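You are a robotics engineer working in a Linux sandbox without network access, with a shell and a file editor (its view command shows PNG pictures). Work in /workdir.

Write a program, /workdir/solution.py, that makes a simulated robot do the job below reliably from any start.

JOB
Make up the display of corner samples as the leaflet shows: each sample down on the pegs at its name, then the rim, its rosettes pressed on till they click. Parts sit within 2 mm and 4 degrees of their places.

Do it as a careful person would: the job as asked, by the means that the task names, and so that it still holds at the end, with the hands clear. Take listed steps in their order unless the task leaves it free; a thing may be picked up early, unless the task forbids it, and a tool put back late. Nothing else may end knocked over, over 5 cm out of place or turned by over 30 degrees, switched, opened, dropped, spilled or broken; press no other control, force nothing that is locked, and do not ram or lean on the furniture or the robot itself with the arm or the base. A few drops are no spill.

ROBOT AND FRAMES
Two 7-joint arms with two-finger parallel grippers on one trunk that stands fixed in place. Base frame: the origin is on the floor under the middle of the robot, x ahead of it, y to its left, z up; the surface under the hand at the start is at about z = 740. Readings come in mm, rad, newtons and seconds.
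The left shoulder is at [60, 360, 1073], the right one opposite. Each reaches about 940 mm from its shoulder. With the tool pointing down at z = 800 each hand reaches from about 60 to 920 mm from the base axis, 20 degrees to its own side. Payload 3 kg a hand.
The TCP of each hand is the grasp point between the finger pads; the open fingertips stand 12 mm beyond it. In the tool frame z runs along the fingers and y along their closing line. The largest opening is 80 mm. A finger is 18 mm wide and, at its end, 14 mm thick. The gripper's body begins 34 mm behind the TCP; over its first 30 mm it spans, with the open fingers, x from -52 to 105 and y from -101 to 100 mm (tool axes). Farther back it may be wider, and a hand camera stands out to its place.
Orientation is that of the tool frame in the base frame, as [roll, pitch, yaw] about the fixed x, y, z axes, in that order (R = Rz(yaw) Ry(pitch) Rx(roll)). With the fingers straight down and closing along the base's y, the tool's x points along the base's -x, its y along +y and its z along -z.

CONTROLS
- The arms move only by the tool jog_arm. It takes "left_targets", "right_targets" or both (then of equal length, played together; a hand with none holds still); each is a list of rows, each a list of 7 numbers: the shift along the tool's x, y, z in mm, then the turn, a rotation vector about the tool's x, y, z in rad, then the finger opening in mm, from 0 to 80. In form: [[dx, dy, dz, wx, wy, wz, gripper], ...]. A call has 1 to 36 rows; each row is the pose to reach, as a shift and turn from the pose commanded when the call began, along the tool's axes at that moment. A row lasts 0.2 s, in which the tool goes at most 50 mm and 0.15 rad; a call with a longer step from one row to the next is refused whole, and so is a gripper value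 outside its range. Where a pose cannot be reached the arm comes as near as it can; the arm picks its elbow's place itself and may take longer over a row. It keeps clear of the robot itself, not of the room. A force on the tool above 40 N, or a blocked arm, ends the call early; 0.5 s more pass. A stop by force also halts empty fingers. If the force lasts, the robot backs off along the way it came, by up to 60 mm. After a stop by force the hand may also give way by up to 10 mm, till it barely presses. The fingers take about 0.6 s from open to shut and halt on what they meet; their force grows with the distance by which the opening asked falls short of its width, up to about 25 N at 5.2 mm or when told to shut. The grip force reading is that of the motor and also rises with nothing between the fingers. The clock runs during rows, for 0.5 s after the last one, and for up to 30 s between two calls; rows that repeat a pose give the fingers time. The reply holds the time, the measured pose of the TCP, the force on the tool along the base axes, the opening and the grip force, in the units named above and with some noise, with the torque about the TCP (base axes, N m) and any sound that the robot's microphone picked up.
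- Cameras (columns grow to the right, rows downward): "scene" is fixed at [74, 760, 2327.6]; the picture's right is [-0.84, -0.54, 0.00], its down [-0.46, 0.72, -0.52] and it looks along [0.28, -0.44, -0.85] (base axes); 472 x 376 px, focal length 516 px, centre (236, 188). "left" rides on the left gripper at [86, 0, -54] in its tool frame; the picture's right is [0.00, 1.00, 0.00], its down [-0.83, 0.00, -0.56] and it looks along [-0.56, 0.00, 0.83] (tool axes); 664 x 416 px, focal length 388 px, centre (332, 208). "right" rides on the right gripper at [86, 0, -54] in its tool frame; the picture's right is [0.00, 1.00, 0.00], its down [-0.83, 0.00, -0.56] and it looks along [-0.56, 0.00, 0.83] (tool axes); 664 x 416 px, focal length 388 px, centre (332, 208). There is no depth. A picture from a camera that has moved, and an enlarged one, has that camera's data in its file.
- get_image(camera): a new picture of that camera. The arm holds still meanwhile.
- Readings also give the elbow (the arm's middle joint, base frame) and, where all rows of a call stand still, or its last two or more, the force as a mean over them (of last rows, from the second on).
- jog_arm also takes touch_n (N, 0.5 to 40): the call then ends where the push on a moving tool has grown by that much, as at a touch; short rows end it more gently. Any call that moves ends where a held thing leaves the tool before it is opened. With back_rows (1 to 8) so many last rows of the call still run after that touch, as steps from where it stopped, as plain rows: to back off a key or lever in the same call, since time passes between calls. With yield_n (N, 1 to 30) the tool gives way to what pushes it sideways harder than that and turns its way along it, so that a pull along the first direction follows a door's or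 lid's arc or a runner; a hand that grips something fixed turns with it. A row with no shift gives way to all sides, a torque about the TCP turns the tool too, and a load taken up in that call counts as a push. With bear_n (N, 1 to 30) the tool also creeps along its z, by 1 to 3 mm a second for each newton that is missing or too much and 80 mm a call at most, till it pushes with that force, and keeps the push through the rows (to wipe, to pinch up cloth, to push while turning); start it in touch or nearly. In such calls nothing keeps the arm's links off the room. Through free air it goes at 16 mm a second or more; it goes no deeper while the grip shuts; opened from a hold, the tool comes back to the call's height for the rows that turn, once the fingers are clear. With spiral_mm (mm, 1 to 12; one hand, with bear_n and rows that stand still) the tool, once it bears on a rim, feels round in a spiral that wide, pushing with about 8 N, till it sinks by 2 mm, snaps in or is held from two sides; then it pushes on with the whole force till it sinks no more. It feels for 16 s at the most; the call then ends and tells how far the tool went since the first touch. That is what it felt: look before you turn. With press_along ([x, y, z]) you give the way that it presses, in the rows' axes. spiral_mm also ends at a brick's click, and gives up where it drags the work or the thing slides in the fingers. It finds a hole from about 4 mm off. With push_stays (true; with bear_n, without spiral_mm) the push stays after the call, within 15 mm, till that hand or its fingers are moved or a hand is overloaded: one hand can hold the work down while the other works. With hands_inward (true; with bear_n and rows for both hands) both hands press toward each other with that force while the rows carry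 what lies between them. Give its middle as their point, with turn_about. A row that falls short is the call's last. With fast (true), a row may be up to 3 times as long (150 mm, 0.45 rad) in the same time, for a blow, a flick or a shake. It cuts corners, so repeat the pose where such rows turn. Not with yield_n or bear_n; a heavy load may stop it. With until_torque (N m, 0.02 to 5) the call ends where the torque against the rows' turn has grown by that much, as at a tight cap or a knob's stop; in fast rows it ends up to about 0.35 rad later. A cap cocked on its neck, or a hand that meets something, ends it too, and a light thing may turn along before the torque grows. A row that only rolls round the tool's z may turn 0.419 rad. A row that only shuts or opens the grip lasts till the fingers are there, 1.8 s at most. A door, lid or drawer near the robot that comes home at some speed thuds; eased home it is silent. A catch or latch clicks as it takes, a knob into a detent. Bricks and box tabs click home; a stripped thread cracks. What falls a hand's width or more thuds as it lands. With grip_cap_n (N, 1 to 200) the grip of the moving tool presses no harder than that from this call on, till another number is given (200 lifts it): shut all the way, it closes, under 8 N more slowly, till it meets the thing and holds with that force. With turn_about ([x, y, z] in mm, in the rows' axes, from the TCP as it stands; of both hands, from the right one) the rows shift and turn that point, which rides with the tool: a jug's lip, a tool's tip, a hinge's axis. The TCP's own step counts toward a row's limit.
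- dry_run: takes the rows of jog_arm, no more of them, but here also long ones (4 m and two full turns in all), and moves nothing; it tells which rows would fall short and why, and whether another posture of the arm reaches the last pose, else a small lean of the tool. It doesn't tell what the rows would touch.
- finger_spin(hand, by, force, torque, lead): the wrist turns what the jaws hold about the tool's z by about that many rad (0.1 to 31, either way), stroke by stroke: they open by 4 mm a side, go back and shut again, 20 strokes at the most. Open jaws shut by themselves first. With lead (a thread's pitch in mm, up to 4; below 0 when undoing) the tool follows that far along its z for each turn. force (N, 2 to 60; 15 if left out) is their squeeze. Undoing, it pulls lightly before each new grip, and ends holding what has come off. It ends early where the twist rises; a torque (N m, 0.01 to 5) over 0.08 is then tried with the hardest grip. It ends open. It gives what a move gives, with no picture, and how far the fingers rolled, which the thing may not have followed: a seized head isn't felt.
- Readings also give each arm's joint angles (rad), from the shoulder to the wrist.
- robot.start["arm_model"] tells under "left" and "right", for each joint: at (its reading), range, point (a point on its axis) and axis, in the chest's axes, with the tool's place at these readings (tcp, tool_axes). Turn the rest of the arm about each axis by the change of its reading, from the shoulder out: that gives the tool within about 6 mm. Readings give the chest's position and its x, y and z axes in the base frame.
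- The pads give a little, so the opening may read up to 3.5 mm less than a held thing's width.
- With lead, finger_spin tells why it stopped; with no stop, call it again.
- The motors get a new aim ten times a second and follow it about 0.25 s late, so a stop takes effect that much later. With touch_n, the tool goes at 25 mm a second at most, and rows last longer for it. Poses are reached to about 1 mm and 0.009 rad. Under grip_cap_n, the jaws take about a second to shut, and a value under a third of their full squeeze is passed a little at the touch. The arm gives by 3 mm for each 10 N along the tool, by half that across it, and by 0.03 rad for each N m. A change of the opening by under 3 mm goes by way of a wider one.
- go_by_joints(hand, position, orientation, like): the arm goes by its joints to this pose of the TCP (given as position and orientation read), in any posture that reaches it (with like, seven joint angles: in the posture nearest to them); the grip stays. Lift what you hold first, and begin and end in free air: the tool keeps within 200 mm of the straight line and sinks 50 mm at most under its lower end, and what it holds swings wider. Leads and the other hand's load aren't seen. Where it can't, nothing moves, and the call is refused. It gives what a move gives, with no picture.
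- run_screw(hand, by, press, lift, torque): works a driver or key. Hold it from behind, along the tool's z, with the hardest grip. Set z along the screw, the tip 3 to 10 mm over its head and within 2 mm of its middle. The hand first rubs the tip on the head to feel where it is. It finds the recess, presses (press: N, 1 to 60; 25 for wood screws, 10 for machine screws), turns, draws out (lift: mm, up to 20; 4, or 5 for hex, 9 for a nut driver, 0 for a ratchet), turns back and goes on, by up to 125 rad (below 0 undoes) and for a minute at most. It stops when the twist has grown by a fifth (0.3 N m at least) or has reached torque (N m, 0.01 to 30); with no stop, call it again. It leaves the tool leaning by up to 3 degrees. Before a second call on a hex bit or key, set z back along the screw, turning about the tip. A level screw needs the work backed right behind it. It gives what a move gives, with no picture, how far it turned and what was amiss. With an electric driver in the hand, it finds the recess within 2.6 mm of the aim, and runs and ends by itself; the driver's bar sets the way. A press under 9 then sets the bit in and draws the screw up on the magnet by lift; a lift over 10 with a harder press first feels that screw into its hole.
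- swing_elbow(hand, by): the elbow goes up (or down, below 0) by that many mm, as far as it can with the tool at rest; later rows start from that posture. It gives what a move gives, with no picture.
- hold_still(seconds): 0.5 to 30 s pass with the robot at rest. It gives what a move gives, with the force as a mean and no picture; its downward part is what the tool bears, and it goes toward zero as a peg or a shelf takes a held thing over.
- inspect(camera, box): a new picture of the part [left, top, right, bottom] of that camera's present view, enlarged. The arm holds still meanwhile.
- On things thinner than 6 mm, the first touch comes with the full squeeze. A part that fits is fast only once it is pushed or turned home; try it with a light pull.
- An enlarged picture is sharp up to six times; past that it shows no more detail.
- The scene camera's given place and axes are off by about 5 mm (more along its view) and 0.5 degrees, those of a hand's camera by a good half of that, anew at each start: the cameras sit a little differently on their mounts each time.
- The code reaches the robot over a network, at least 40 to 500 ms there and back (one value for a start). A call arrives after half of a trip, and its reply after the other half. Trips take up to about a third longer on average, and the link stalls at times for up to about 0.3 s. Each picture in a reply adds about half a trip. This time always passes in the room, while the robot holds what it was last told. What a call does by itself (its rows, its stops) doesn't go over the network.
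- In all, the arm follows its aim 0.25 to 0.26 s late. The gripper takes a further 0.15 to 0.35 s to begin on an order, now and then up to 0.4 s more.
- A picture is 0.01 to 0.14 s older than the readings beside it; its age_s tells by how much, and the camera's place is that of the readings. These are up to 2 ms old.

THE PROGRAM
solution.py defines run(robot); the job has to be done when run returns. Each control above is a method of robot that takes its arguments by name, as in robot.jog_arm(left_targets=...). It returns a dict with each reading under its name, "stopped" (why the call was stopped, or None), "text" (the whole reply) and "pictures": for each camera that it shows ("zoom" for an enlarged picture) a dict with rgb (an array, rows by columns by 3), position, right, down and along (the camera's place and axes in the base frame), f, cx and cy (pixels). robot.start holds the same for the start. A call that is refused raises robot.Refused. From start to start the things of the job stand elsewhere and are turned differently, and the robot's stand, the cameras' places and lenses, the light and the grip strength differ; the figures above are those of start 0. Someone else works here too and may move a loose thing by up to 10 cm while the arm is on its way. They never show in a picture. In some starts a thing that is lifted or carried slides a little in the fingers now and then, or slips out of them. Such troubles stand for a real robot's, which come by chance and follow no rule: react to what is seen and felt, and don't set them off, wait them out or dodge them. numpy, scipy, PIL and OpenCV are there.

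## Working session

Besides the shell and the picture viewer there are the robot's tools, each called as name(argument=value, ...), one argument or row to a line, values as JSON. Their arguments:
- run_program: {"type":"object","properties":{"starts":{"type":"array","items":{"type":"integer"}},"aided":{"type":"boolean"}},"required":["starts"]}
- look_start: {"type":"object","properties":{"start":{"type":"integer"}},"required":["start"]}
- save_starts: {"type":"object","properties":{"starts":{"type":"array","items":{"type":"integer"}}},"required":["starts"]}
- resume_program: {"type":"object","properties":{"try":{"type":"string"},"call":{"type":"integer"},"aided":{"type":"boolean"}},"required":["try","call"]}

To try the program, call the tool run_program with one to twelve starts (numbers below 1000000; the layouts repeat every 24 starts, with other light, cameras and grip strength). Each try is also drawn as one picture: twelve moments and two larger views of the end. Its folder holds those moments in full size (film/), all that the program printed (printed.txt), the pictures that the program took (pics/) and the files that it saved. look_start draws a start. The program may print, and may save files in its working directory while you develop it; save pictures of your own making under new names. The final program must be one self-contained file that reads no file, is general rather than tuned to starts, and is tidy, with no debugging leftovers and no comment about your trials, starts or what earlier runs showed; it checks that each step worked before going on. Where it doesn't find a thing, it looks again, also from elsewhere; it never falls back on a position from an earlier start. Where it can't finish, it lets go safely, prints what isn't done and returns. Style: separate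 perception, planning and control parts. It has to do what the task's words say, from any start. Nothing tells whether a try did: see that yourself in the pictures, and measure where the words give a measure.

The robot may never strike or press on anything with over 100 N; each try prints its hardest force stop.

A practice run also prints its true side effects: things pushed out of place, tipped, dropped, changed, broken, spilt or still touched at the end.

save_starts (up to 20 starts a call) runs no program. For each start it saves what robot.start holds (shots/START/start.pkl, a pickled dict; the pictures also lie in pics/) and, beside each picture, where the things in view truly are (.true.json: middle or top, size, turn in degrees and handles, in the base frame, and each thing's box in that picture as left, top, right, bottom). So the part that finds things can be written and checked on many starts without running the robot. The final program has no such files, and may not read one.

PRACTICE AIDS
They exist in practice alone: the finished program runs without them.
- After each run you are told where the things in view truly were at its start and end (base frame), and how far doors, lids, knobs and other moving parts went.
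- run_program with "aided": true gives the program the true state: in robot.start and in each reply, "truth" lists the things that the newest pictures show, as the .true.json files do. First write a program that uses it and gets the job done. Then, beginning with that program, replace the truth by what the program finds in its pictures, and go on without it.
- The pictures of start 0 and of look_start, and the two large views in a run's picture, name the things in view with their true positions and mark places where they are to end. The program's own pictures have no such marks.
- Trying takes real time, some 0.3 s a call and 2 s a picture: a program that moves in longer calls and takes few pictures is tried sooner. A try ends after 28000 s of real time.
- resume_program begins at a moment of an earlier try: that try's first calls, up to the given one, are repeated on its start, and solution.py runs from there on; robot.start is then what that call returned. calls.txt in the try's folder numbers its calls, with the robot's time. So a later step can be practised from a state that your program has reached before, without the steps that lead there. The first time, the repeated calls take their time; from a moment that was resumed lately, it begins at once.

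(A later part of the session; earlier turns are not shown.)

View /workdir/view/m.png

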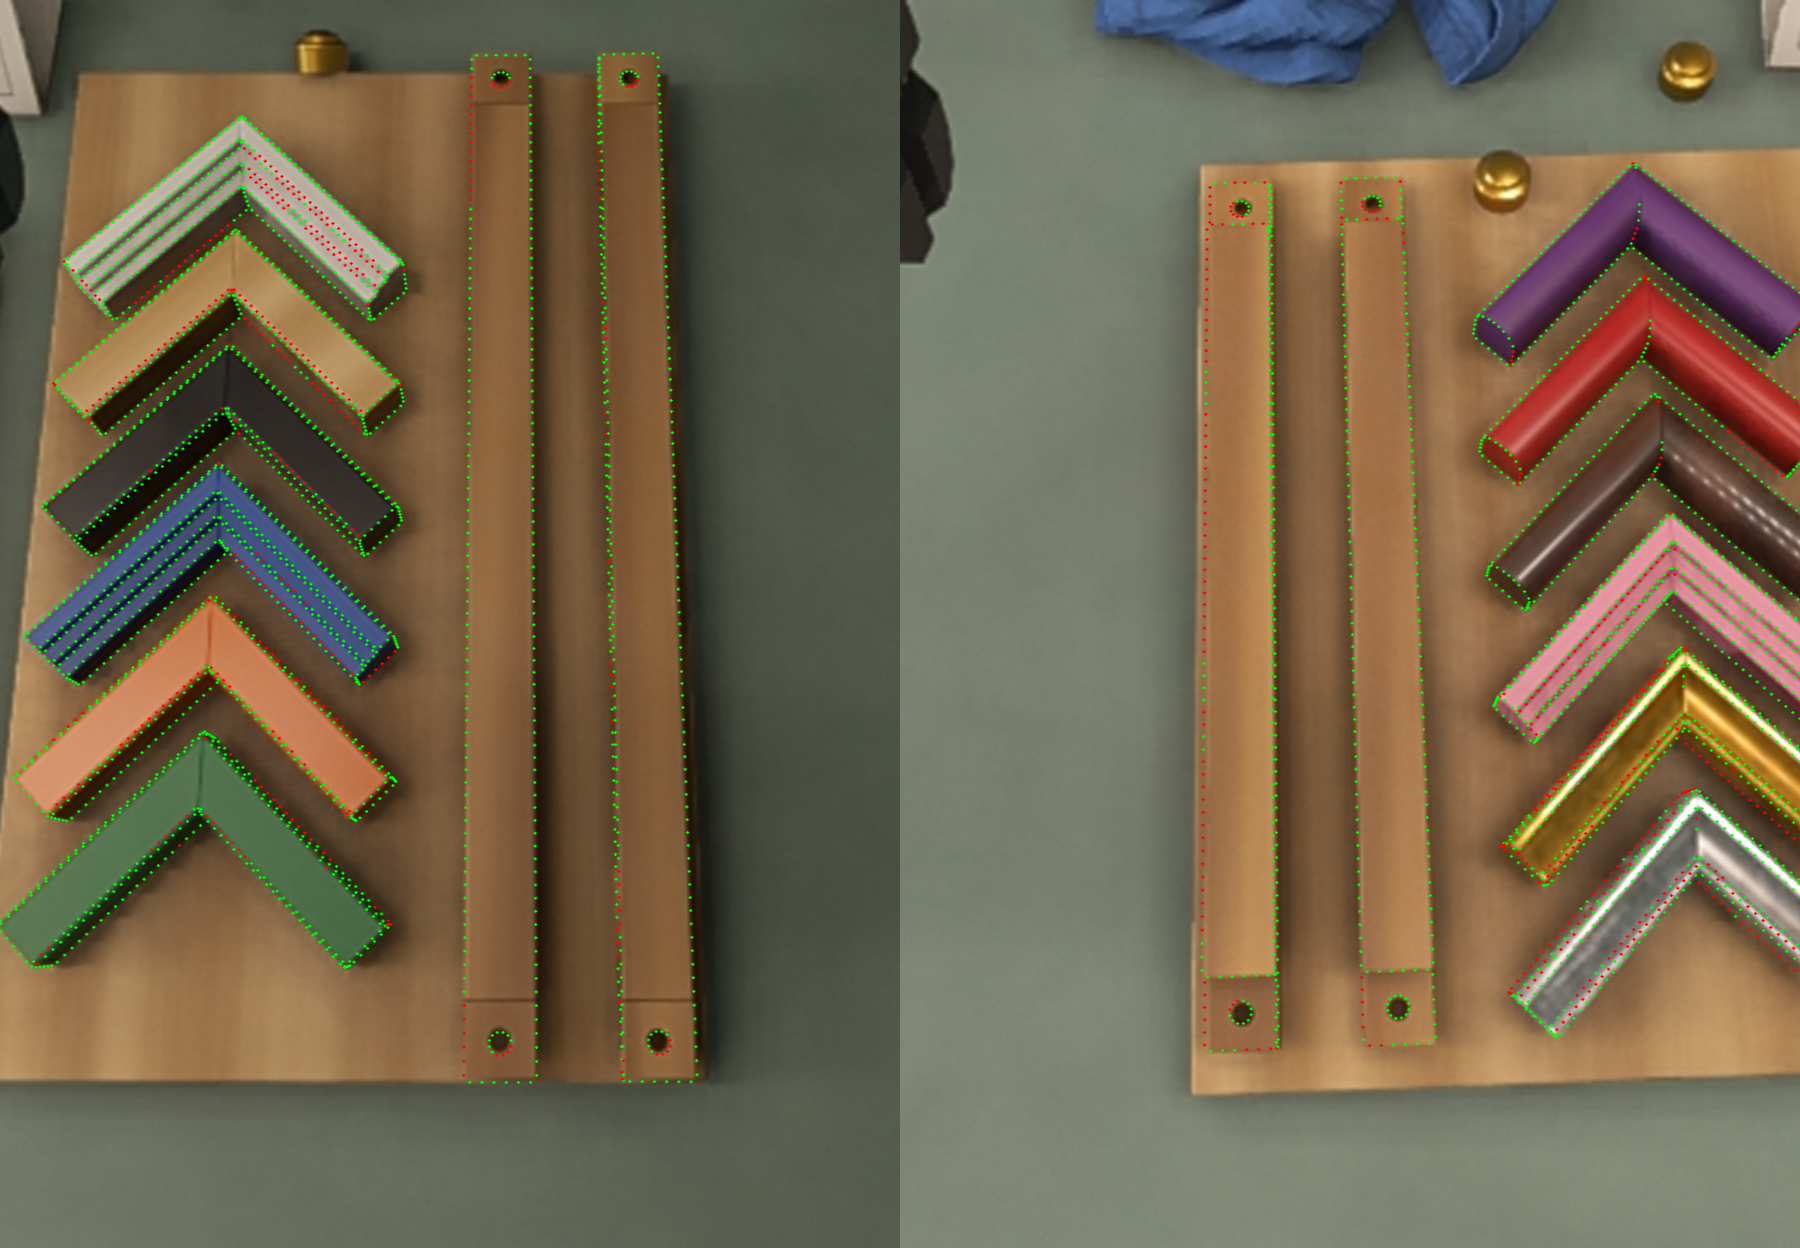

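```bash
cd /workdir && ls && ls src dev runs && wc -l src/* dev/*.py && cat src/00_head.py src/10_kit.py
```

```text
dev
pics
runs
shots
solution.py
src
start0
view
dev:
ba.py
ba2.py
base.py
base2.py
cal0.pkl
e1.py
e2.py
e3.py
e4.py
e5.py
e6.py
geo.py
lib.py
mos.py
mosaic.py
prof.py
t2.py
t_fit.py
truth.py

runs:
002_start1
004_start0
005_start0
006_start0
007_start0
008_start0
009_start0
009_start16
009_start18
009_start19
009_start2
009_start20
009_start21
009_start22
009_start4
009_start5
009_start6
009_start7

src:
00_head.py
10_kit.py
20_fit.py
   89 src/00_head.py
  176 src/10_kit.py
  256 src/20_fit.py
   65 dev/ba.py
   30 dev/ba2.py
   40 dev/base.py
   32 dev/base2.py
    9 dev/e1.py
   22 dev/e2.py
   17 dev/e3.py
   26 dev/e4.py
   17 dev/e5.py
   21 dev/e6.py
   12 dev/geo.py
   31 dev/lib.py
   17 dev/mos.py
   12 dev/mosaic.py
   30 dev/prof.py
    9 dev/t2.py
   18 dev/t_fit.py
   19 dev/truth.py
  948 total
"""Makes up the display of corner samples: samples on their pegs, then the rim, then the rosettes.

The file has five parts: geometry, the kit's shapes, perception, planning and control.
Lengths are in mm and angles in rad. A pose is a 4 x 4 matrix.
"""
from dataclasses import dataclass, field

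import cv2
import numpy as np
from scipy.optimize import linear_sum_assignment
from scipy.spatial import ConvexHull
from scipy.spatial.transform import Rotation

# ======================================================================================
# Geometry
# ======================================================================================

DEG = np.pi / 180
UP = np.array([0.0, 0.0, 1.0])


def unit(v):
    v = np.asarray(v, float)
    return v / np.maximum(np.linalg.norm(v, axis=-1, keepdims=True), 1e-12)


def pose(position=(0, 0, 0), turn=(0, 0, 0)):
    """The pose with that position and rotation vector."""
    m = np.eye(4)
    m[:3, :3] = cv2.Rodrigues(np.asarray(turn, float))[0]
    m[:3, 3] = position
    return m


def flat_pose(x, y, z, yaw):
    return pose((x, y, z), (0, 0, yaw))


def inverse(m):
    out = np.eye(4)
    out[:3, :3] = m[:3, :3].T
    out[:3, 3] = -m[:3, :3].T @ m[:3, 3]
    return out


def apply(m, points):
    return np.asarray(points, float) @ m[:3, :3].T + m[:3, 3]


def turn_of(m):
    return Rotation.from_matrix(m[:3, :3]).as_rotvec()


def yaw_of(m):
    return np.arctan2(m[1, 0], m[0, 0])


def tilt_of(m):
    return np.arccos(np.clip(m[2, 2], -1, 1))


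def nearest_angle(angle, to):
    return to + (angle - to + np.pi) % (2 * np.pi) - np.pi


def box(x, y, z):
    """The six numbers (middle, half sizes) of the box with these spans."""
    spans = np.sort(np.array([x, y, z], float))
    return np.r_[spans.mean(1), np.diff(spans)[:, 0] / 2]


CORNER_SIGNS = np.array([[i, j, k] for i in (-1, 1) for j in (-1, 1) for k in (-1, 1)], float)


def box_corners(b):
    return b[:3] + CORNER_SIGNS * b[3:]


def hull_planes(points):
    """Outward planes (n, d) of the convex hull: n . p + d < 0 inside."""
    planes = ConvexHull(points).equations
    return planes[np.unique(planes.round(4), axis=0, return_index=True)[1]]


def moved_planes(m, planes):
    normals = planes[:, :3] @ m[:3, :3].T
    return np.c_[normals, planes[:, 3] - normals @ m[:3, 3]]


# ======================================================================================
# The kit: what the leaflet asks for, and the shapes of the parts
# ======================================================================================

# Names on the board from left to right, far row first. The leaflet's steps 2 to 5 fill it in
# this order, three samples a step.
ROWS = (("gold", "black", "red", "white", "green", "walnut"),
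        ("blue", "silver", "orange", "plum", "pine", "pink"))

LEG, LEG_WIDTH = 85.0, 18.0
# Cross sections of the mouldings as (distance from the outer edge, height).
PROFILES = {
    "flat": [(0, 16.4), (1.1, 17.6), (16.9, 17.6), (18, 16.4)],
    "step": [(0, 19.1), (0.9, 20), (7.2, 20), (8.1, 17.2), (12.6, 17.2), (13.5, 13.9), (18, 13.7)],
    "cove": [(0, 19.2), (1.1, 20.3), (3.8, 20.3), (5.4, 17.6), (9.9, 14.9), (14.3, 13.8),
             (16.1, 15), (18, 13.5)],
    "round": [(0, 13.3), (1.4, 16.6), (4.5, 18.9), (9, 20), (13.5, 18.9), (16.6, 16.6), (18, 13.3)],
}
SAMPLE_PROFILE = {"gold": "cove", "silver": "cove", "white": "step", "blue": "step", "pink": "step",
                  "red": "round", "walnut": "round", "plum": "round",
                  "black": "flat", "green": "flat", "orange": "flat", "pine": "flat"}

RAIL_WIDTH, RAIL_HEIGHT = 22.0, 14.0
RAIL_LENGTH = {"short": 304.0, "long": 364.0}
RAIL_HOLE = 3.5
ROSETTE_PROFILE = [(10.5, 0), (10.5, 8.2), (9.5, 9.3), (8, 9.4), (7, 13)]   # (radius, height)

# The board's frame is in the middle of its top, x toward the far row, y toward the tips.
BOARD_THICKNESS = 14.5
ROW_X, FIRST_TIP_Y, SLOT_PITCH = 65.4, 149.0, 45.43
PEG_AT, PEG_HEIGHT = 59.5, 7.0
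POST_X, POST_Y, POST_HEIGHT = 141.0, 171.0, 21.0
TRAY_HEIGHT = 11.0
LEAFLET_WIDTH, LEAFLET_HEIGHT, LEAFLET_LEAN = 420.0, 297.0, 30 * DEG


class Shape:
    """A body in its own frame: points on its edges, convex hulls that hide, boxes that collide."""

    def __init__(self, spacing, boxes=(), middle=(0, 0, 0)):
        self.spacing = spacing
        self.boxes = np.array(boxes, float).reshape(-1, 6)
        self.middle = np.array(middle, float)
        self.hulls = []
        self.skin = np.zeros((0, 3))        # points on top, where its colour is read
        self.edge_rows = []

    def add_edge(self, a, b, normal_1, normal_2, printed=False):
        a, b = np.asarray(a, float), np.asarray(b, float)
        length = np.linalg.norm(b - a)
        count = max(1, round(length / self.spacing))
        sharp = printed or np.dot(normal_1, normal_2) < np.cos(40 * DEG)
        for k in range(count):
            self.edge_rows.append([*(a + (b - a) * (k + 0.5) / count), *((b - a) / length),
                                   *normal_1, *normal_2, length / count, sharp])

    def add_print(self, corners, closed=True):
        """Lines drawn on a face that looks up."""
        ends = list(corners[1:]) + ([corners[0]] if closed else [])
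        for a, b in zip(corners, ends):
            self.add_edge(a, b, UP, UP, printed=True)

    def add_loft(self, rings):
        """The solid through these rings, which run anticlockwise seen from the last one."""
        rings = np.asarray(rings, float)
        after = np.roll(rings, -1, axis=1)
        sides = unit(np.cross(after[1:] - rings[:-1], rings[1:] - after[:-1]))
        caps = unit(np.cross(rings, after).sum(1))
        faces = np.concatenate([np.broadcast_to(-caps[0], sides[:1].shape), sides,
                                np.broadcast_to(caps[-1], sides[:1].shape)])
        for i, ring in enumerate(rings):
            for j, point in enumerate(ring):
                self.add_edge(point, after[i, j], faces[i, j], faces[i + 1, j])
                if i + 1 < len(rings):
                    self.add_edge(point, rings[i + 1, j], sides[i, j], sides[i, j - 1])

    def done(self):
        table = np.array(self.edge_rows)
        self.points, self.tangents = table[:, 0:3], table[:, 3:6]
        self.normals = table[:, 6:12].reshape(-1, 2, 3)
        self.lengths, self.sharp = table[:, 12], table[:, 13] > 0
        return self


def circle(x, y, z, radius, count=24):
    angles = np.arange(count) * 2 * np.pi / count
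    return np.c_[x + radius * np.cos(angles), y + radius * np.sin(angles), np.full(count, z)]


def sample_shape(top):
    """Origin under the outer corner; the legs run along x and y."""
    height = max(z for _, z in top)
    shape = Shape(3.0, [box((0, LEG), (0, LEG_WIDTH), (0, height)),
                        box((0, LEG_WIDTH), (0, LEG), (0, height))], (28, 28, 9))
    section = [(0, 0), (LEG_WIDTH, 0)] + top[::-1]
    shape.add_loft([[(w, LEG, z) for w, z in section], [(w, w, z) for w, z in section],
                    [(LEG, w, z) for w, z in section]])
    for (w0, z0), (w1, z1) in zip(top, top[1:]):
        slab = np.array([(along, w, z) for w, high in ((w0 - 0.3, z0), (w1 + 0.3, z1))
                         for z in (0, high) for along in (w, LEG)])
        slab[:, :2] = np.clip(slab[:, :2], 0, [LEG, LEG_WIDTH])
        shape.hulls += [hull_planes(slab), hull_planes(slab[:, [1, 0, 2]])]
    skin = np.array([(along, w, np.interp(w, *zip(*top)))
                     for along in np.arange(16, 81, 4) for w in (3.5, 6, 9, 12, 14.5)])
    shape.skin = np.vstack([skin, skin[:, [1, 0, 2]]])
    return shape.done()


def rail_shape(kind):
    """Origin under the middle, x along the rail. Short rails have the lower half of each lap."""
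    end, half, lap = RAIL_LENGTH[kind] / 2, RAIL_WIDTH / 2, RAIL_HEIGHT / 2
    neck = end - RAIL_WIDTH
    shape = Shape(4.0, [box((-end, end), (-half, half), (0, RAIL_HEIGHT))], (0, 0, lap))
    side = [(-end, 0), (end, 0), (end, lap), (neck, lap), (neck, RAIL_HEIGHT),
            (-neck, RAIL_HEIGHT), (-neck, lap), (-end, lap)]
    tongue = (0, lap)
    if kind == "long":
        side = [(x, RAIL_HEIGHT - z) for x, z in side[::-1]]
        tongue = (lap, RAIL_HEIGHT)
    shape.add_loft([[(x, y, z) for x, z in side] for y in (half, -half)])
    for sign in (-1, 1):
        shape.add_print(circle(sign * (end - half), 0, tongue[1], RAIL_HOLE, 12))
    shape.hulls = [hull_planes(box_corners(box(x, (-half, half), z)))
                   for x, z in (((-neck, neck), (0, RAIL_HEIGHT)), ((-end, end), tongue))]
    shape.skin = np.array([(x, y, RAIL_HEIGHT) for x in np.arange(5 - neck, neck, 10)
                           for y in (-6, 0, 6)])
    return shape.done()


def rosette_shape():
    """Origin under the middle."""
    radius, height = ROSETTE_PROFILE[0][0], ROSETTE_PROFILE[-1][1]
    shape = Shape(2.5, [box((-radius, radius), (-radius, radius), (0, height))], (0, 0, 6))
    shape.add_loft([circle(0, 0, z, r) for r, z in ROSETTE_PROFILE])
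    shape.hulls = [hull_planes(np.vstack([circle(0, 0, z, r, 12) for r, z in rings]))
                   for rings in (ROSETTE_PROFILE[:3], ROSETTE_PROFILE[3:])]
    shape.skin = np.vstack([circle(0, 0, height, 2, 4), circle(0, 0, height, 5, 10),
                            circle(0, 0, 9.4, 8.5, 12)])
    return shape.done()


def slot_pose(row, column):
    """Where a sample belongs, in the board's frame."""
    return flat_pose(ROW_X * (1 - 2 * row), FIRST_TIP_Y - column * SLOT_PITCH, 0, 225 * DEG)


SLOTS = {name: slot_pose(i, j) for i, row in enumerate(ROWS) for j, name in enumerate(row)}
POSTS = [(x, y) for x in (POST_X, -POST_X) for y in (POST_Y, -POST_Y)]


def board_shape():
    """The printed outlines, less the stretches that labels and pegs cover, and the felt's edge."""
    shape = Shape(4.0, [box((-POST_X - 11, POST_X + 11), (-POST_Y - 11, POST_Y + 11),
                            (-BOARD_THICKNESS, 0))])
    w = LEG_WIDTH
    lines = [((0, 2), (0, 83)), ((w, 22), (w, 52)), ((w, 70), (w, 83)), ((2, LEG), (16, LEG)),
             ((2, 0), (9, 0)), ((68, 0), (83, 0)), ((70, w), (83, w)), ((LEG, 2), (LEG, 16))]
    for slot in SLOTS.values():
        for line in lines:
            shape.add_print(apply(slot, np.c_[np.array(line), [0, 0]]), closed=False)
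    return shape.done()


SAMPLE_SHAPES = {name: sample_shape(top) for name, top in PROFILES.items()}
SHAPES = {**{name: SAMPLE_SHAPES[profile] for name, profile in SAMPLE_PROFILE.items()},
          "short": rail_shape("short"), "long": rail_shape("long"), "rosette": rosette_shape()}
BOARD = board_shape()


def finger_boxes(gap):
    """Pads first, then the two shanks, in the tool's frame."""
    g = gap / 2
    return np.array([box((-9, 9), (s * g, s * (g + 14.5)), (-7.5, 11.5)) for s in (1, -1)]
                    + [box((-10.5, 10.5), (s * (g + 5), s * (g + 27)), (-35, -7.5)) for s in (1, -1)])
```

```bash
cd /workdir && cat src/20_fit.py && cat dev/lib.py dev/base.py dev/base2.py dev/t_fit.py
```

```text
# ======================================================================================
# Perception: pictures and the fit of a shape's edges to them
# ======================================================================================

# Log colour to (brightness, red against green, blue against green).
OPPONENT = np.array([[1 / 3, 1 / 3, 1 / 3], [1, -1, 0], [0, -1, 1]], np.float32)


def stated_camera(picture):
    """The camera's pose as the picture gives it: x right, y down, z along the view."""
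    u, _, v = np.linalg.svd(np.stack([picture[k] for k in ("right", "down", "along")], 1))
    m = np.eye(4)
    m[:3, :3], m[:3, 3] = u @ v, picture["position"]
    return m


@dataclass
class Camera:
    """What is known of one hand's camera."""
    mount: np.ndarray                                                # stated pose on the tool
    shift: np.ndarray = field(default_factory=lambda: np.zeros(3))   # error of its stated place
    error: np.ndarray = field(default_factory=lambda: np.eye(4))     # true pose in the stated one
    white: np.ndarray = field(default_factory=lambda: np.full(3, 120.0))   # how it shows the felt


class View:
    """One picture from a hand's camera."""

    def __init__(self, picture, camera, gap):
        self.rgb = np.asarray(picture["rgb"], np.float32)
        self.camera, self.gap = camera, gap
        self.stated = stated_camera(picture)
        self.f = picture["f"]
        self.centre = np.array([picture["cx"], picture["cy"]], float)
        self.size = np.array(self.rgb.shape[1::-1], float)
        self.blurred = {}
        self.update()

    def update(self):
        """Takes over the camera's present calibration."""
        stated = pose(-self.camera.shift) @ self.stated
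        self.pose = stated @ self.camera.error
        self.tool = stated @ inverse(self.camera.mount)
        self.eye = self.pose[:3, 3]
        grown = finger_boxes(self.gap) + [0, 0, 0, 1, 1, 1]
        self.fingers = [moved_planes(self.tool, hull_planes(box_corners(b))) for b in grown]

    def project(self, points):
        local = (points - self.eye) @ self.pose[:3, :3]
        return self.centre + self.f * local[..., :2] / np.maximum(local[..., 2:], 1.0)

    def in_frame(self, pixels, margin=2):
        return ((pixels > margin) & (pixels < self.size - margin)).all(-1)

    def rays(self, pixels):
        local = np.concatenate([(pixels - self.centre) / self.f, np.ones_like(pixels[..., :1])], -1)
        return local @ self.pose[:3, :3].T

    def on_level(self, pixels, z):
        rays = self.rays(np.asarray(pixels, float))
        return self.eye + rays * ((z - self.eye[2]) / np.minimum(rays[..., 2:], -1e-3))

    def hidden(self, points, hulls=()):
        """Which points lie behind the fingers or these hulls."""
        hidden = np.zeros(len(points), bool)
        for planes in [*self.fingers, *hulls]:
            near = points @ planes[:, :3].T + planes[:, 3] + 0.15
            far = planes[:, :3] @ self.eye + planes[:, 3] + 0.15
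            with np.errstate(divide="ignore", invalid="ignore"):
                cut = near / (near - far)
            enter = np.where(near > 0, np.where(far > 0, np.inf, cut), 0).max(1)
            leave = np.where((near <= 0) & (far > 0), cut, 1).min(1)
            hidden |= enter < leave
        return hidden

    def sees(self, points, hulls=()):
        seen = self.in_frame(self.project(points))
        seen[seen] = ~self.hidden(points[seen], hulls)
        return seen

    def features(self, blur):
        """Brightness and two colour differences on a log scale, zero on the board's felt."""
        key = (round(blur, 1), tuple(self.camera.white))
        if key not in self.blurred:
            rgb = cv2.GaussianBlur(self.rgb, (0, 0), key[0]) * (120 / self.camera.white).astype("f")
            self.blurred[key] = np.log((rgb + 12) / 132) @ OPPONENT.T
        return self.blurred[key]

    def read(self, pixels, blur=0.7):
        """The features at these pixels."""
        grid = (pixels.reshape(len(pixels), -1, 2) - 0.5).astype(np.float32)
        values = cv2.remap(self.features(blur), grid, None, cv2.INTER_LINEAR,
                           borderMode=cv2.BORDER_REPLICATE)
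        return values.reshape(*pixels.shape[:-1], 3)


def world_hulls(shape, where):
    return [moved_planes(where, planes) for planes in shape.hulls]


class EdgeScan:
    """A shape's visible edges in one view, and the picture's edges found across each of them."""

    STEPS = 20

    def __init__(self, view, shape, where, hulls, reach):
        """reach: how far to search to either side, in mm at the shape."""
        points = apply(where, shape.points)
        normals = shape.normals @ where[:3, :3].T
        facing = np.einsum("nij,nj->ni", normals, unit(view.eye - points))
        outline = facing.prod(1) < 0
        keep = outline | (shape.sharp & (facing > 0).all(1))
        lifted = points + 0.1 * normals.sum(1)
        keep[keep] = view.sees(lifted[keep], [*hulls, *world_hulls(shape, where)])
        self.view, self.count = view, keep.sum()
        self.local, self.points, self.outline = shape.points[keep], points[keep], outline[keep]
        if not self.count:
            return
        self.pixels = view.project(self.points)
        along = view.project(self.points + 0.5 * shape.tangents[keep] @ where[:3, :3].T) - self.pixels
        self.scale = view.f / ((self.points - view.eye) @ view.pose[:3, 2])
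        foreshortening = np.minimum(2 * np.linalg.norm(along, axis=1) / self.scale, 1)
        self.weight = shape.lengths[keep] * foreshortening * np.where(self.outline, 1, 0.5)
        along = unit(along)
        self.across = along[:, ::-1] * [-1, 1]
        self.step = max(0.5, reach * np.median(self.scale) / self.STEPS)
        self.offsets = np.arange(-self.STEPS, self.STEPS + 1) * self.step
        spread = np.clip(0.3 * shape.lengths[keep] * foreshortening * self.scale, 0.3, 5)
        self.find_peaks(along * spread[:, None])

    def find_peaks(self, aside):
        span = np.arange(-self.STEPS - 3, self.STEPS + 4) * self.step
        line = self.pixels[:, None] + self.across[:, None] * span[None, :, None]
        blur = max(0.7, round(self.step * 1.6) / 2)
        values = sum(self.view.read(line + k * aside[:, None], blur) for k in (-1, 0, 1)) / 3
        change = np.linalg.norm((values[:, 4:] - values[:, :-4]) * [1, 1.3, 1.3], axis=2)
        before, middle, after = change[:, :-2], change[:, 1:-1], change[:, 2:]
        peak = (middle > before) & (middle >= after) & self.view.in_frame(line[:, 3:-3], 1)
        bend = np.minimum(before - 2 * middle + after, -1e-6)
        self.places = self.offsets + self.step * np.clip(0.5 * (before - after) / bend, -0.5, 0.5)
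        self.strength = peak * middle ** 2 / (middle ** 2 + 0.07 ** 2)
        self.contrast = middle

    def shift_rate(self):
        """Pixels across each edge for each mm that its point moves along the base's axes."""
        axes = self.view.pose[:3, :3]
        slope = ((self.pixels - self.view.centre) / self.view.f * self.across).sum(1)
        return self.scale[:, None] * (self.across @ axes[:, :2].T - slope[:, None] * axes[:, 2])

    def jacobian(self, frame):
        """The same for a shift and a turn in that frame."""
        rate = self.shift_rate() @ frame[:3, :3]
        return np.c_[rate, np.cross(apply(inverse(frame), self.points), rate)]

    def match(self, shifts, width):
        """For each edge, moved by shifts, the best peak near it: its place and its worth."""
        worth = self.strength * np.exp(-0.5 * ((self.places - shifts[:, None]) / width) ** 2)
        best = (worth * self.contrast ** 0.3).argmax(1)
        rows = np.arange(self.count)
        return self.places[rows, best], worth[rows, best]

    def worth_table(self, width):
        kernel = np.exp(-0.5 * ((self.offsets[:, None] - self.offsets) / width) ** 2).astype("f")
        return (self.strength[:, :, None].astype("f") * kernel).max(1)


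@dataclass
class Fit:
    pose: np.ndarray
    quality: float = 0.0      # share of the visible edges that the pictures confirm
    seen: float = 0.0         # length of the visible edges
    doubt: np.ndarray = field(default_factory=lambda: np.full(6, np.inf))


def scan_views(shape, where, views, hulls, reach):
    scans = [EdgeScan(view, shape, where, hulls, reach) for view in views]
    return [scan for scan in scans if scan.count >= 4]


def search_step(scans, frame, spread, rng):
    """The best of many trial moves, drawn ever closer round the best so far."""
    tables = [(s.jacobian(frame) / s.step, s.worth_table(1.6 * s.step), s.weight) for s in scans]
    best, width = np.zeros((1, 6)), spread
    for count in (1500, 500, 300):
        trials = best[rng.integers(len(best), size=count)] + rng.uniform(-1, 1, (count, 6)) * width
        trials = np.vstack([best, trials])
        score = 0
        for rate, table, weight in tables:
            index = np.rint(trials @ rate.T + EdgeScan.STEPS).astype(int)
            inside = (index >= 0) & (index < table.shape[1])
            score = score + (table[np.arange(len(table)), index * inside] * inside) @ weight
        score = score * (1 - 0.01 * ((trials / spread) ** 2).sum(1))
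        best, width = trials[np.argsort(-score)[:8]], width / 3
    return best[0]


def solve_step(scans, frame, drift, prior, width):
    """Reweighted least squares on the nearest peaks. width: their tolerance in mm."""
    rates = [s.jacobian(frame) for s in scans]
    move = np.zeros(6)
    for _ in range(6):
        normal, right = np.diag(prior ** -2.0), -drift * prior ** -2.0
        for scan, rate in zip(scans, rates):
            tolerance = max(0.8, width * np.median(scan.scale))
            places, worth = scan.match(rate @ move, tolerance)
            weight = worth * scan.weight / 10 / (0.3 ** 2 + (0.15 * scan.scale) ** 2)
            normal += rate.T @ (rate * weight[:, None])
            right += rate.T @ (places * weight)
        move = np.linalg.solve(normal, right)
    return move, np.sqrt(np.diag(np.linalg.inv(normal)))


def edge_quality(scans):
    """The share of the edges that the pictures confirm, and their length."""
    total = sum(s.weight.sum() for s in scans)
    confirmed = sum(s.match(np.zeros(s.count), max(0.8, 0.4 * np.median(s.scale)))[1] @ s.weight
                    for s in scans)
    return confirmed / max(total, 1e-6), total


def fit_shape(shape, guess, views, spread, hulls=(), frame=None):
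    """The pose near the guess at which the shape's edges lie on those of the pictures.

    spread: how far off the guess may be, as three shifts and three turns in frame
    (by default the base's axes at the shape's middle).
    """
    spread = np.maximum(np.asarray(spread, float), 1e-4)
    if frame is None:
        frame = pose(apply(guess, shape.middle))
    lever = np.abs(apply(inverse(frame) @ guess, shape.points)).max(0)
    sweep = spread[3:] * np.hypot(lever[[1, 0, 0]], lever[[2, 2, 1]])
    reach = max(spread[:3].max(), sweep.max())
    rng = np.random.default_rng(0)
    drift, where, doubt = np.zeros(6), guess, None
    stages = [(1.0, None)] * int(reach > 1) + [(2.5 / reach, None)] * int(reach > 6)
    for share, width in stages + [(0, 0.7), (0, 0.4), (0, 0.3)]:
        scans = scan_views(shape, where, views, hulls, max(2.0, 1.5 * reach * share))
        if not scans:
            return Fit(guess)
        if width is None:
            drift = drift + search_step(scans, frame, spread * share, rng)
        else:
            move, doubt = solve_step(scans, frame, drift, spread / 2, width)
            drift = drift + move
        where = frame @ pose(drift[:3], drift[3:]) @ inverse(frame) @ guess
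    return Fit(where, *edge_quality(scan_views(shape, where, views, hulls, 2.0)), doubt)


def skin_colour(shape, where, views, hulls=()):
    """The median features of a shape's top, or None if it is out of sight."""
    points = apply(where, shape.skin + 0.3 * UP)
    values = [view.read(view.project(points[seen])[:, None])[:, 0] for view in views
              for seen in [view.sees(points, hulls)] if seen.sum() > 5]
    return np.median(np.vstack(values), axis=0) if values else None


import sys,glob,pickle,time,json
src=''.join(open(f).read() for f in sorted(glob.glob('/workdir/src/[0-9]*.py')))
open('/tmp/sol_mod.py','w').write(src); sys.path.insert(0,'/tmp')
from sol_mod import *
import sol_mod as S
from PIL import Image
from mos import mosaic
from truth import truth
np.set_printoptions(precision=2,suppress=True,linewidth=190)
def save(im,n='m'): Image.fromarray(im).save(f'/workdir/view/{n}.png')
def L(r): return pickle.load(open(f'/workdir/runs/{r}/log.pkl','rb'))
ALIAS={'brown':'walnut','purple':'plum','beige':'pine'}
def tpose(t):
    n=t['name'].split()[0]; n=ALIAS.get(n,n); c=np.array(t['centre']); y=t['yaw']*DEG
    if 'sample' in t['name']:
        return n,flat_pose(c[0],c[1],t['foot_top_z'][0] if not t['tilt'] else c[2]-9,y)@pose((-42.5,-42.5,0))
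    if 'rail' in t['name']: return n,flat_pose(c[0],c[1],c[2]-7,y)
    return 'rosette',flat_pose(c[0],c[1],c[2]-7,0)
def tool_of(st,h):
    m=np.eye(4); m[:3,:3]=Rotation.from_euler('xyz',st[h+'_orientation']).as_matrix(); m[:3,3]=st[h+'_position']; return m
def draw(view,items,k=2,hulls=(),crop=None):
    im=cv2.resize(np.clip(view.rgb,0,255).astype(np.uint8),None,fx=k,fy=k,interpolation=cv2.INTER_CUBIC)
    for sh,w,*lab in items:
        s=EdgeScan(view,sh,w,hulls,2)
        if not s.count: continue
        pl,wo=s.match(np.zeros(s.count),max(.8,.4*np.median(s.scale)))
        for p,q in zip(s.pixels,wo): cv2.circle(im,tuple(np.rint((p*k-.5)*16).astype(int)),14,(0,255,0) if q>.4 else (255,0,0),-1,cv2.LINE_AA,4)
    im=im[::-1,::-1].copy()
    for sh,w,*lab in items:
        if lab: cv2.putText(im,lab[0],tuple(((view.size-view.project(apply(w,sh.middle)))*k).astype(int)),0,.3+.1*k,(255,255,0),1,cv2.LINE_AA)
    return im
import numpy as np, cv2, pickle
from scipy.spatial.transform import Rotation as Rot
def Rz(a): return Rot.from_euler('z',a).as_matrix()
def Ry(a): return Rot.from_euler('y',a).as_matrix()
def Rx(a): return Rot.from_euler('x',a).as_matrix()
DOWN=np.diag([-1.,1,-1])
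rad=np.radians
class Bot:
    def __init__(s,robot):
        s.r=robot; s.st=robot.start; s.grip={h:float(np.clip(s.st[h+'_finger_gap'],0,80)) for h in('left','right')}; s.log=[]
    def pose(s,h): return np.array(s.st[h+'_position'],float), Rot.from_euler('xyz',s.st[h+'_orientation']).as_matrix()
    def rows(s,h,p1,R1,g,step=45,turn=.14,hold=1):
        p,R=s.pose(h); d=R.T@(np.array(p1,float)-p); w=Rot.from_matrix(R.T@R1).as_rotvec()
        n=max(1,int(np.ceil(max(np.linalg.norm(d)/step,np.linalg.norm(w)/turn))))
        return [[*(d*k/n),*(w*k/n),g] for k in list(range(1,n+1))+[n]*hold]
    def go(s,h,p1,R1=None,g=None,step=45,hold=1,**kw):
        if R1 is None: R1=s.pose(h)[1]
        if g is not None: s.grip[h]=g
        while True:
            rows=s.rows(h,p1,R1,s.grip[h],step,hold=hold)
            r=s.r.jog_arm(**{h+'_targets':[[float(x) for x in q] for q in rows[:36]]},**kw); s.st=r
            if len(rows)<=36 or r['stopped']: return r
    def show(s,h,tag=''):
        r=s.st; print(tag,'t',r['time_s'],r[h+'_position'],r[h+'_orientation'],'F',r[h+'_contact_force'],'T',r[h+'_ft_torque'],'gap',r[h+'_finger_gap'],r[h+'_gripper_force'],'stop',r['stopped'])
    def pic(s,c,tag=''):
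        r=s.r.get_image(camera=c); p=r['pictures'][c]; s.st={**s.st,**r}; s.log.append((tag,c,p,{k:v for k,v in s.st.items() if k not in('pictures','text')})); return p
    def zoom(s,c,box,tag=''):
        r=s.r.inspect(camera=c,box=[int(b) for b in box]); p=r['pictures']['zoom']; s.st={**s.st,**r}; s.log.append((tag,c,p,{k:v for k,v in s.st.items() if k not in('pictures','text')})); return p
    def save(s): pickle.dump(s.log,open('log.pkl','wb'))
CAM=np.array([86.,0,-54]); ALONG=np.array([-.5613,0,.8276])
def look_pose(target,dist,yaw=0,pitch=0):
    R=Rz(yaw)@Ry(pitch)@DOWN
    return np.array(target,float)-R@(CAM+ALONG*dist),R
def proj(p,X):
    d=np.asarray(X,float)-p['position']; z=d@p['along']
    return np.stack([p['cx']+p['f']*(d@p['right'])/z,p['cy']+p['f']*(d@p['down'])/z],-1)
def zoom_at(b,h,p,X,w=110,tag=''):
    u,v=proj(p,X); hh=w*416/664
    u=np.clip(u,w/2,664-w/2); v=np.clip(v,hh/2,416-hh/2)
    return b.zoom(h,[u-w/2,v-hh/2,u+w/2,v+hh/2],tag)
SHOULDER={'left':np.array([60.,360,1073]),'right':np.array([60.,-360,1073])}
SGN={'left':-1,'right':1}
def split(R):
    z=R[:,2]; ax=np.cross([0,0,-1.],z); s=np.linalg.norm(ax)
    t=ax/s*np.arctan2(s,-z[2]) if s>1e-9 else np.zeros(3)
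    Q=Rot.from_rotvec(-t).as_matrix()@R@DOWN.T
    return t,np.arctan2(Q[1,0],Q[0,0])
def az(h,p): d=np.asarray(p)-SHOULDER[h]; return np.arctan2(d[1],d[0])
def near(a,b): return b+(a-b+np.pi)%(2*np.pi)-np.pi
class Bot2(Bot):
    def rows(s,h,p1,R1,g,step=45,turn=.13,hold=1):
        p,R=s.pose(h); p1=np.array(p1,float); t0,y0=split(R); t1,y1=split(R1)
        y0=near(y0,az(h,p)-SGN[h]*s.st[h+'_joint angles'][6]); y1=near(y1,az(h,p1)+SGN[h]*rad(45))
        n=max(1,int(np.ceil(max(np.linalg.norm(p1-p)/step,(abs(y1-y0)+np.linalg.norm(t1-t0))/turn))))
        out=[]
        for k in list(range(1,n+1))+[n]*hold:
            a=k/n; Rk=Rot.from_rotvec(t0+(t1-t0)*a).as_matrix()@Rz(y0+(y1-y0)*a)@DOWN
            out.append([*(R.T@(p1-p)*a),*Rot.from_matrix(R.T@Rk).as_rotvec(),g])
        if len(out)>20+hold: out=out[:20]
        return out,n<=20
    def go(s,h,p1,R1=None,g=None,step=45,hold=1,**kw):
        if R1 is None: R1=s.pose(h)[1]
        if g is not None: s.grip[h]=g
        for k in range(6):
            rows,last=s.rows(h,p1,R1,s.grip[h],step,hold=hold)
            r=s.r.jog_arm(**{h+'_targets':[[float(x) for x in q] for q in rows]},**kw); s.st=r
            if last or r['stopped']: break
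        e=np.linalg.norm(s.pose(h)[0]-p1); ea=Rot.from_matrix(s.pose(h)[1].T@R1).magnitude()
        if (e>4 or ea>.03) and not kw: print('SHORT',h,np.round(p1),round(e,1),round(ea,3),r['stopped'],[l for l in r['text'].split('\n') if not l.startswith(('left_','right_','chest','time'))],r[h+'_joint angles'])
        return r
    def view(s,h,t,d,yaw=0,pitch=0,tag=''):
        s.go(h,*look_pose(t,d,rad(yaw),rad(pitch)),hold=6); return s.pic(h,tag)
from lib import *
x=pickle.load(open('cal0.pkl','rb'))
l=L('009_start0')
cams={}
for h,c,o in (('right',x[4:10],np.zeros(3)),('left',x[10:16],x[25:28])):
    e=[e for e in l if e[1]==h][0]
    cams[h]=Camera(inverse(tool_of(e[3],h))@stated_camera(e[2]),o,pose(c[3:],c[:3]))
V=[View(e[2],cams[e[1]],80) for e in l]
T=[tpose(t) for t in truth(0)]
rng=np.random.default_rng(1); out=[]
for n,w in T:
    vs=[V[0],V[5]] if w[1,3]<0 else [V[7],V[12]]
    hulls=[p for m,u in T if u is not w and np.linalg.norm(u[:3,3]-w[:3,3])<100 for p in world_hulls(SHAPES[m],u)]
    t0=time.time(); g=w@flat_pose(*rng.uniform(-3,3,2),0,rng.uniform(-2,2)*DEG*(.3 if n in RAIL_LENGTH else 1))
    f=fit_shape(SHAPES[n],g,vs,[5,5,2,.01,.01,.06 if n not in RAIL_LENGTH else .02],hulls)
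    d=inverse(w)@f.pose; print(n,apply(f.pose,SHAPES[n].middle)-apply(w,SHAPES[n].middle),turn_of(d)/DEG,round(f.quality,2),int(f.seen),f.doubt*[1,1,1,57,57,57],round(time.time()-t0,2),skin_colour(SHAPES[n],f.pose,vs))
    out.append((SHAPES[n],f.pose))
save(mosaic([draw(V[i],out,3)[:,500:1400] for i in (5,12)],2))
```

View /workdir/start0/pics/000_scene.png

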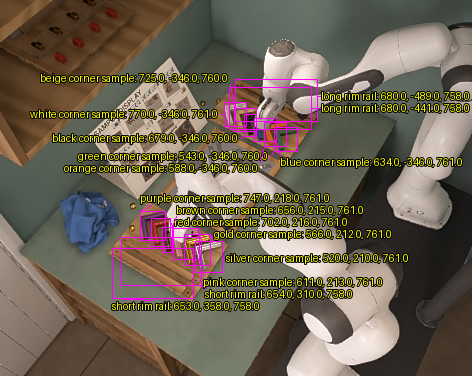

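```bash
cd /workdir && cat dev/e6.py dev/mos.py dev/truth.py && python3 dev/mos.py runs/009_start0 3 0.9 "[0,5,6,7,12,13]"
```

```text
def run(robot):
    b=Bot2(robot)
    T={t['name'].split()[0]:t for t in robot.start['truth']}
    by=T['blue']['centre'][1]+280; bx=T['blue']['centre'][0]+20
    tr={}
    def view(*a):
        b.go(a[0],*look_pose(a[1],a[2],rad(a[3]),rad(a[4])),hold=5)
        r=robot.get_image(camera=a[0]); b.log.append((a[5],a[0],r['pictures'][a[0]],{k:v for k,v in b.st.items() if k not in('pictures','text')}))
        for t in r['truth']:
            if 'ros' in t['name']: tr[tuple(t['centre'])]=t
    b.go('left',[400,400,1080],DOWN)
    for h,s in (('right',1),('left',-1)):
        view(h,[660,-70-110*s,750],430,0,15,'first')
        view(h,[bx-15,by-45*s,750],210,-45*s,0,'board')
        view(h,[bx-15,by-45*s,750],250,90*s,22,'board')
        view(h,[bx-50,by-45*s,750],190,150*s,0,'board')
        view(h,[400,by-120*s,750],400,0,20,'front')
        view(h,[640,by-370*s,750],400,0,20,'tray')
        view(h,[850,by-330*s,750],330,0,0,'far')
        b.go(h,[400,-400*s,1080],DOWN)
    b.save(); pickle.dump(list(tr.values()),open('ros.pkl','wb'))
import sys,pickle,numpy as np,cv2
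from PIL import Image
def mosaic(ims,cols,scale=1.0):
    ims=[cv2.resize(i,None,fx=scale,fy=scale,interpolation=cv2.INTER_AREA if scale<1 else cv2.INTER_CUBIC) if scale!=1 else i for i in ims]
    ims=[np.dstack([i]*3) if i.ndim==2 else i for i in ims]
    H=max(i.shape[0] for i in ims);W=max(i.shape[1] for i in ims)
    rows=(len(ims)+cols-1)//cols
    out=np.zeros((rows*H,cols*W,3),np.uint8)
    for k,i in enumerate(ims): out[k//cols*H:k//cols*H+i.shape[0],k%cols*W:k%cols*W+i.shape[1]]=i
    return out
if __name__=='__main__':
    L=pickle.load(open(sys.argv[1]+'/log.pkl','rb')); cols=int(sys.argv[2]); sc=float(sys.argv[3])
    idx=eval(sys.argv[4]) if len(sys.argv)>4 else range(len(L))
    ims=[]
    for i in idx:
        im=L[i][2]['rgb'][::-1,::-1].copy(); cv2.putText(im,f'{i} {L[i][0]}',(4,20),0,.7,(255,255,0),2); ims.append(im)
    Image.fromarray(mosaic(ims,cols,sc)).save('/workdir/view/m.png')
import json,glob,pickle
def truth(s):
    T=[]
    for c in ('scene','right','left'):
        for t in json.load(open(f'/workdir/shots/{s}/pics/000_{c}.true.json'))['things']:
            if not any(u['name']==t['name'] and u['centre']==t['centre'] for u in T): T.append(t)
    return T
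if __name__=='__main__':
  names=set()
  for s in range(24):
    T=truth(s)
    names|={t['name'] for t in T}
    d=pickle.load(open(f'/workdir/shots/{s}/start.pkl','rb'))
    o=f'{s:2d} '
    for t in T:
        if 'rail' in t['name'] or t['name'].split()[0] in('silver','green'):
            o+=f"{t['name'][:3]}{[int(x) for x in t['centre']]}{int(t['yaw'])}{'/t%d'%t['tilt'] if t['tilt'] else ''} "
    print(o.replace(', ',','), d['chest position'][2], d['pictures']['left']['f'])
  print(names)
```

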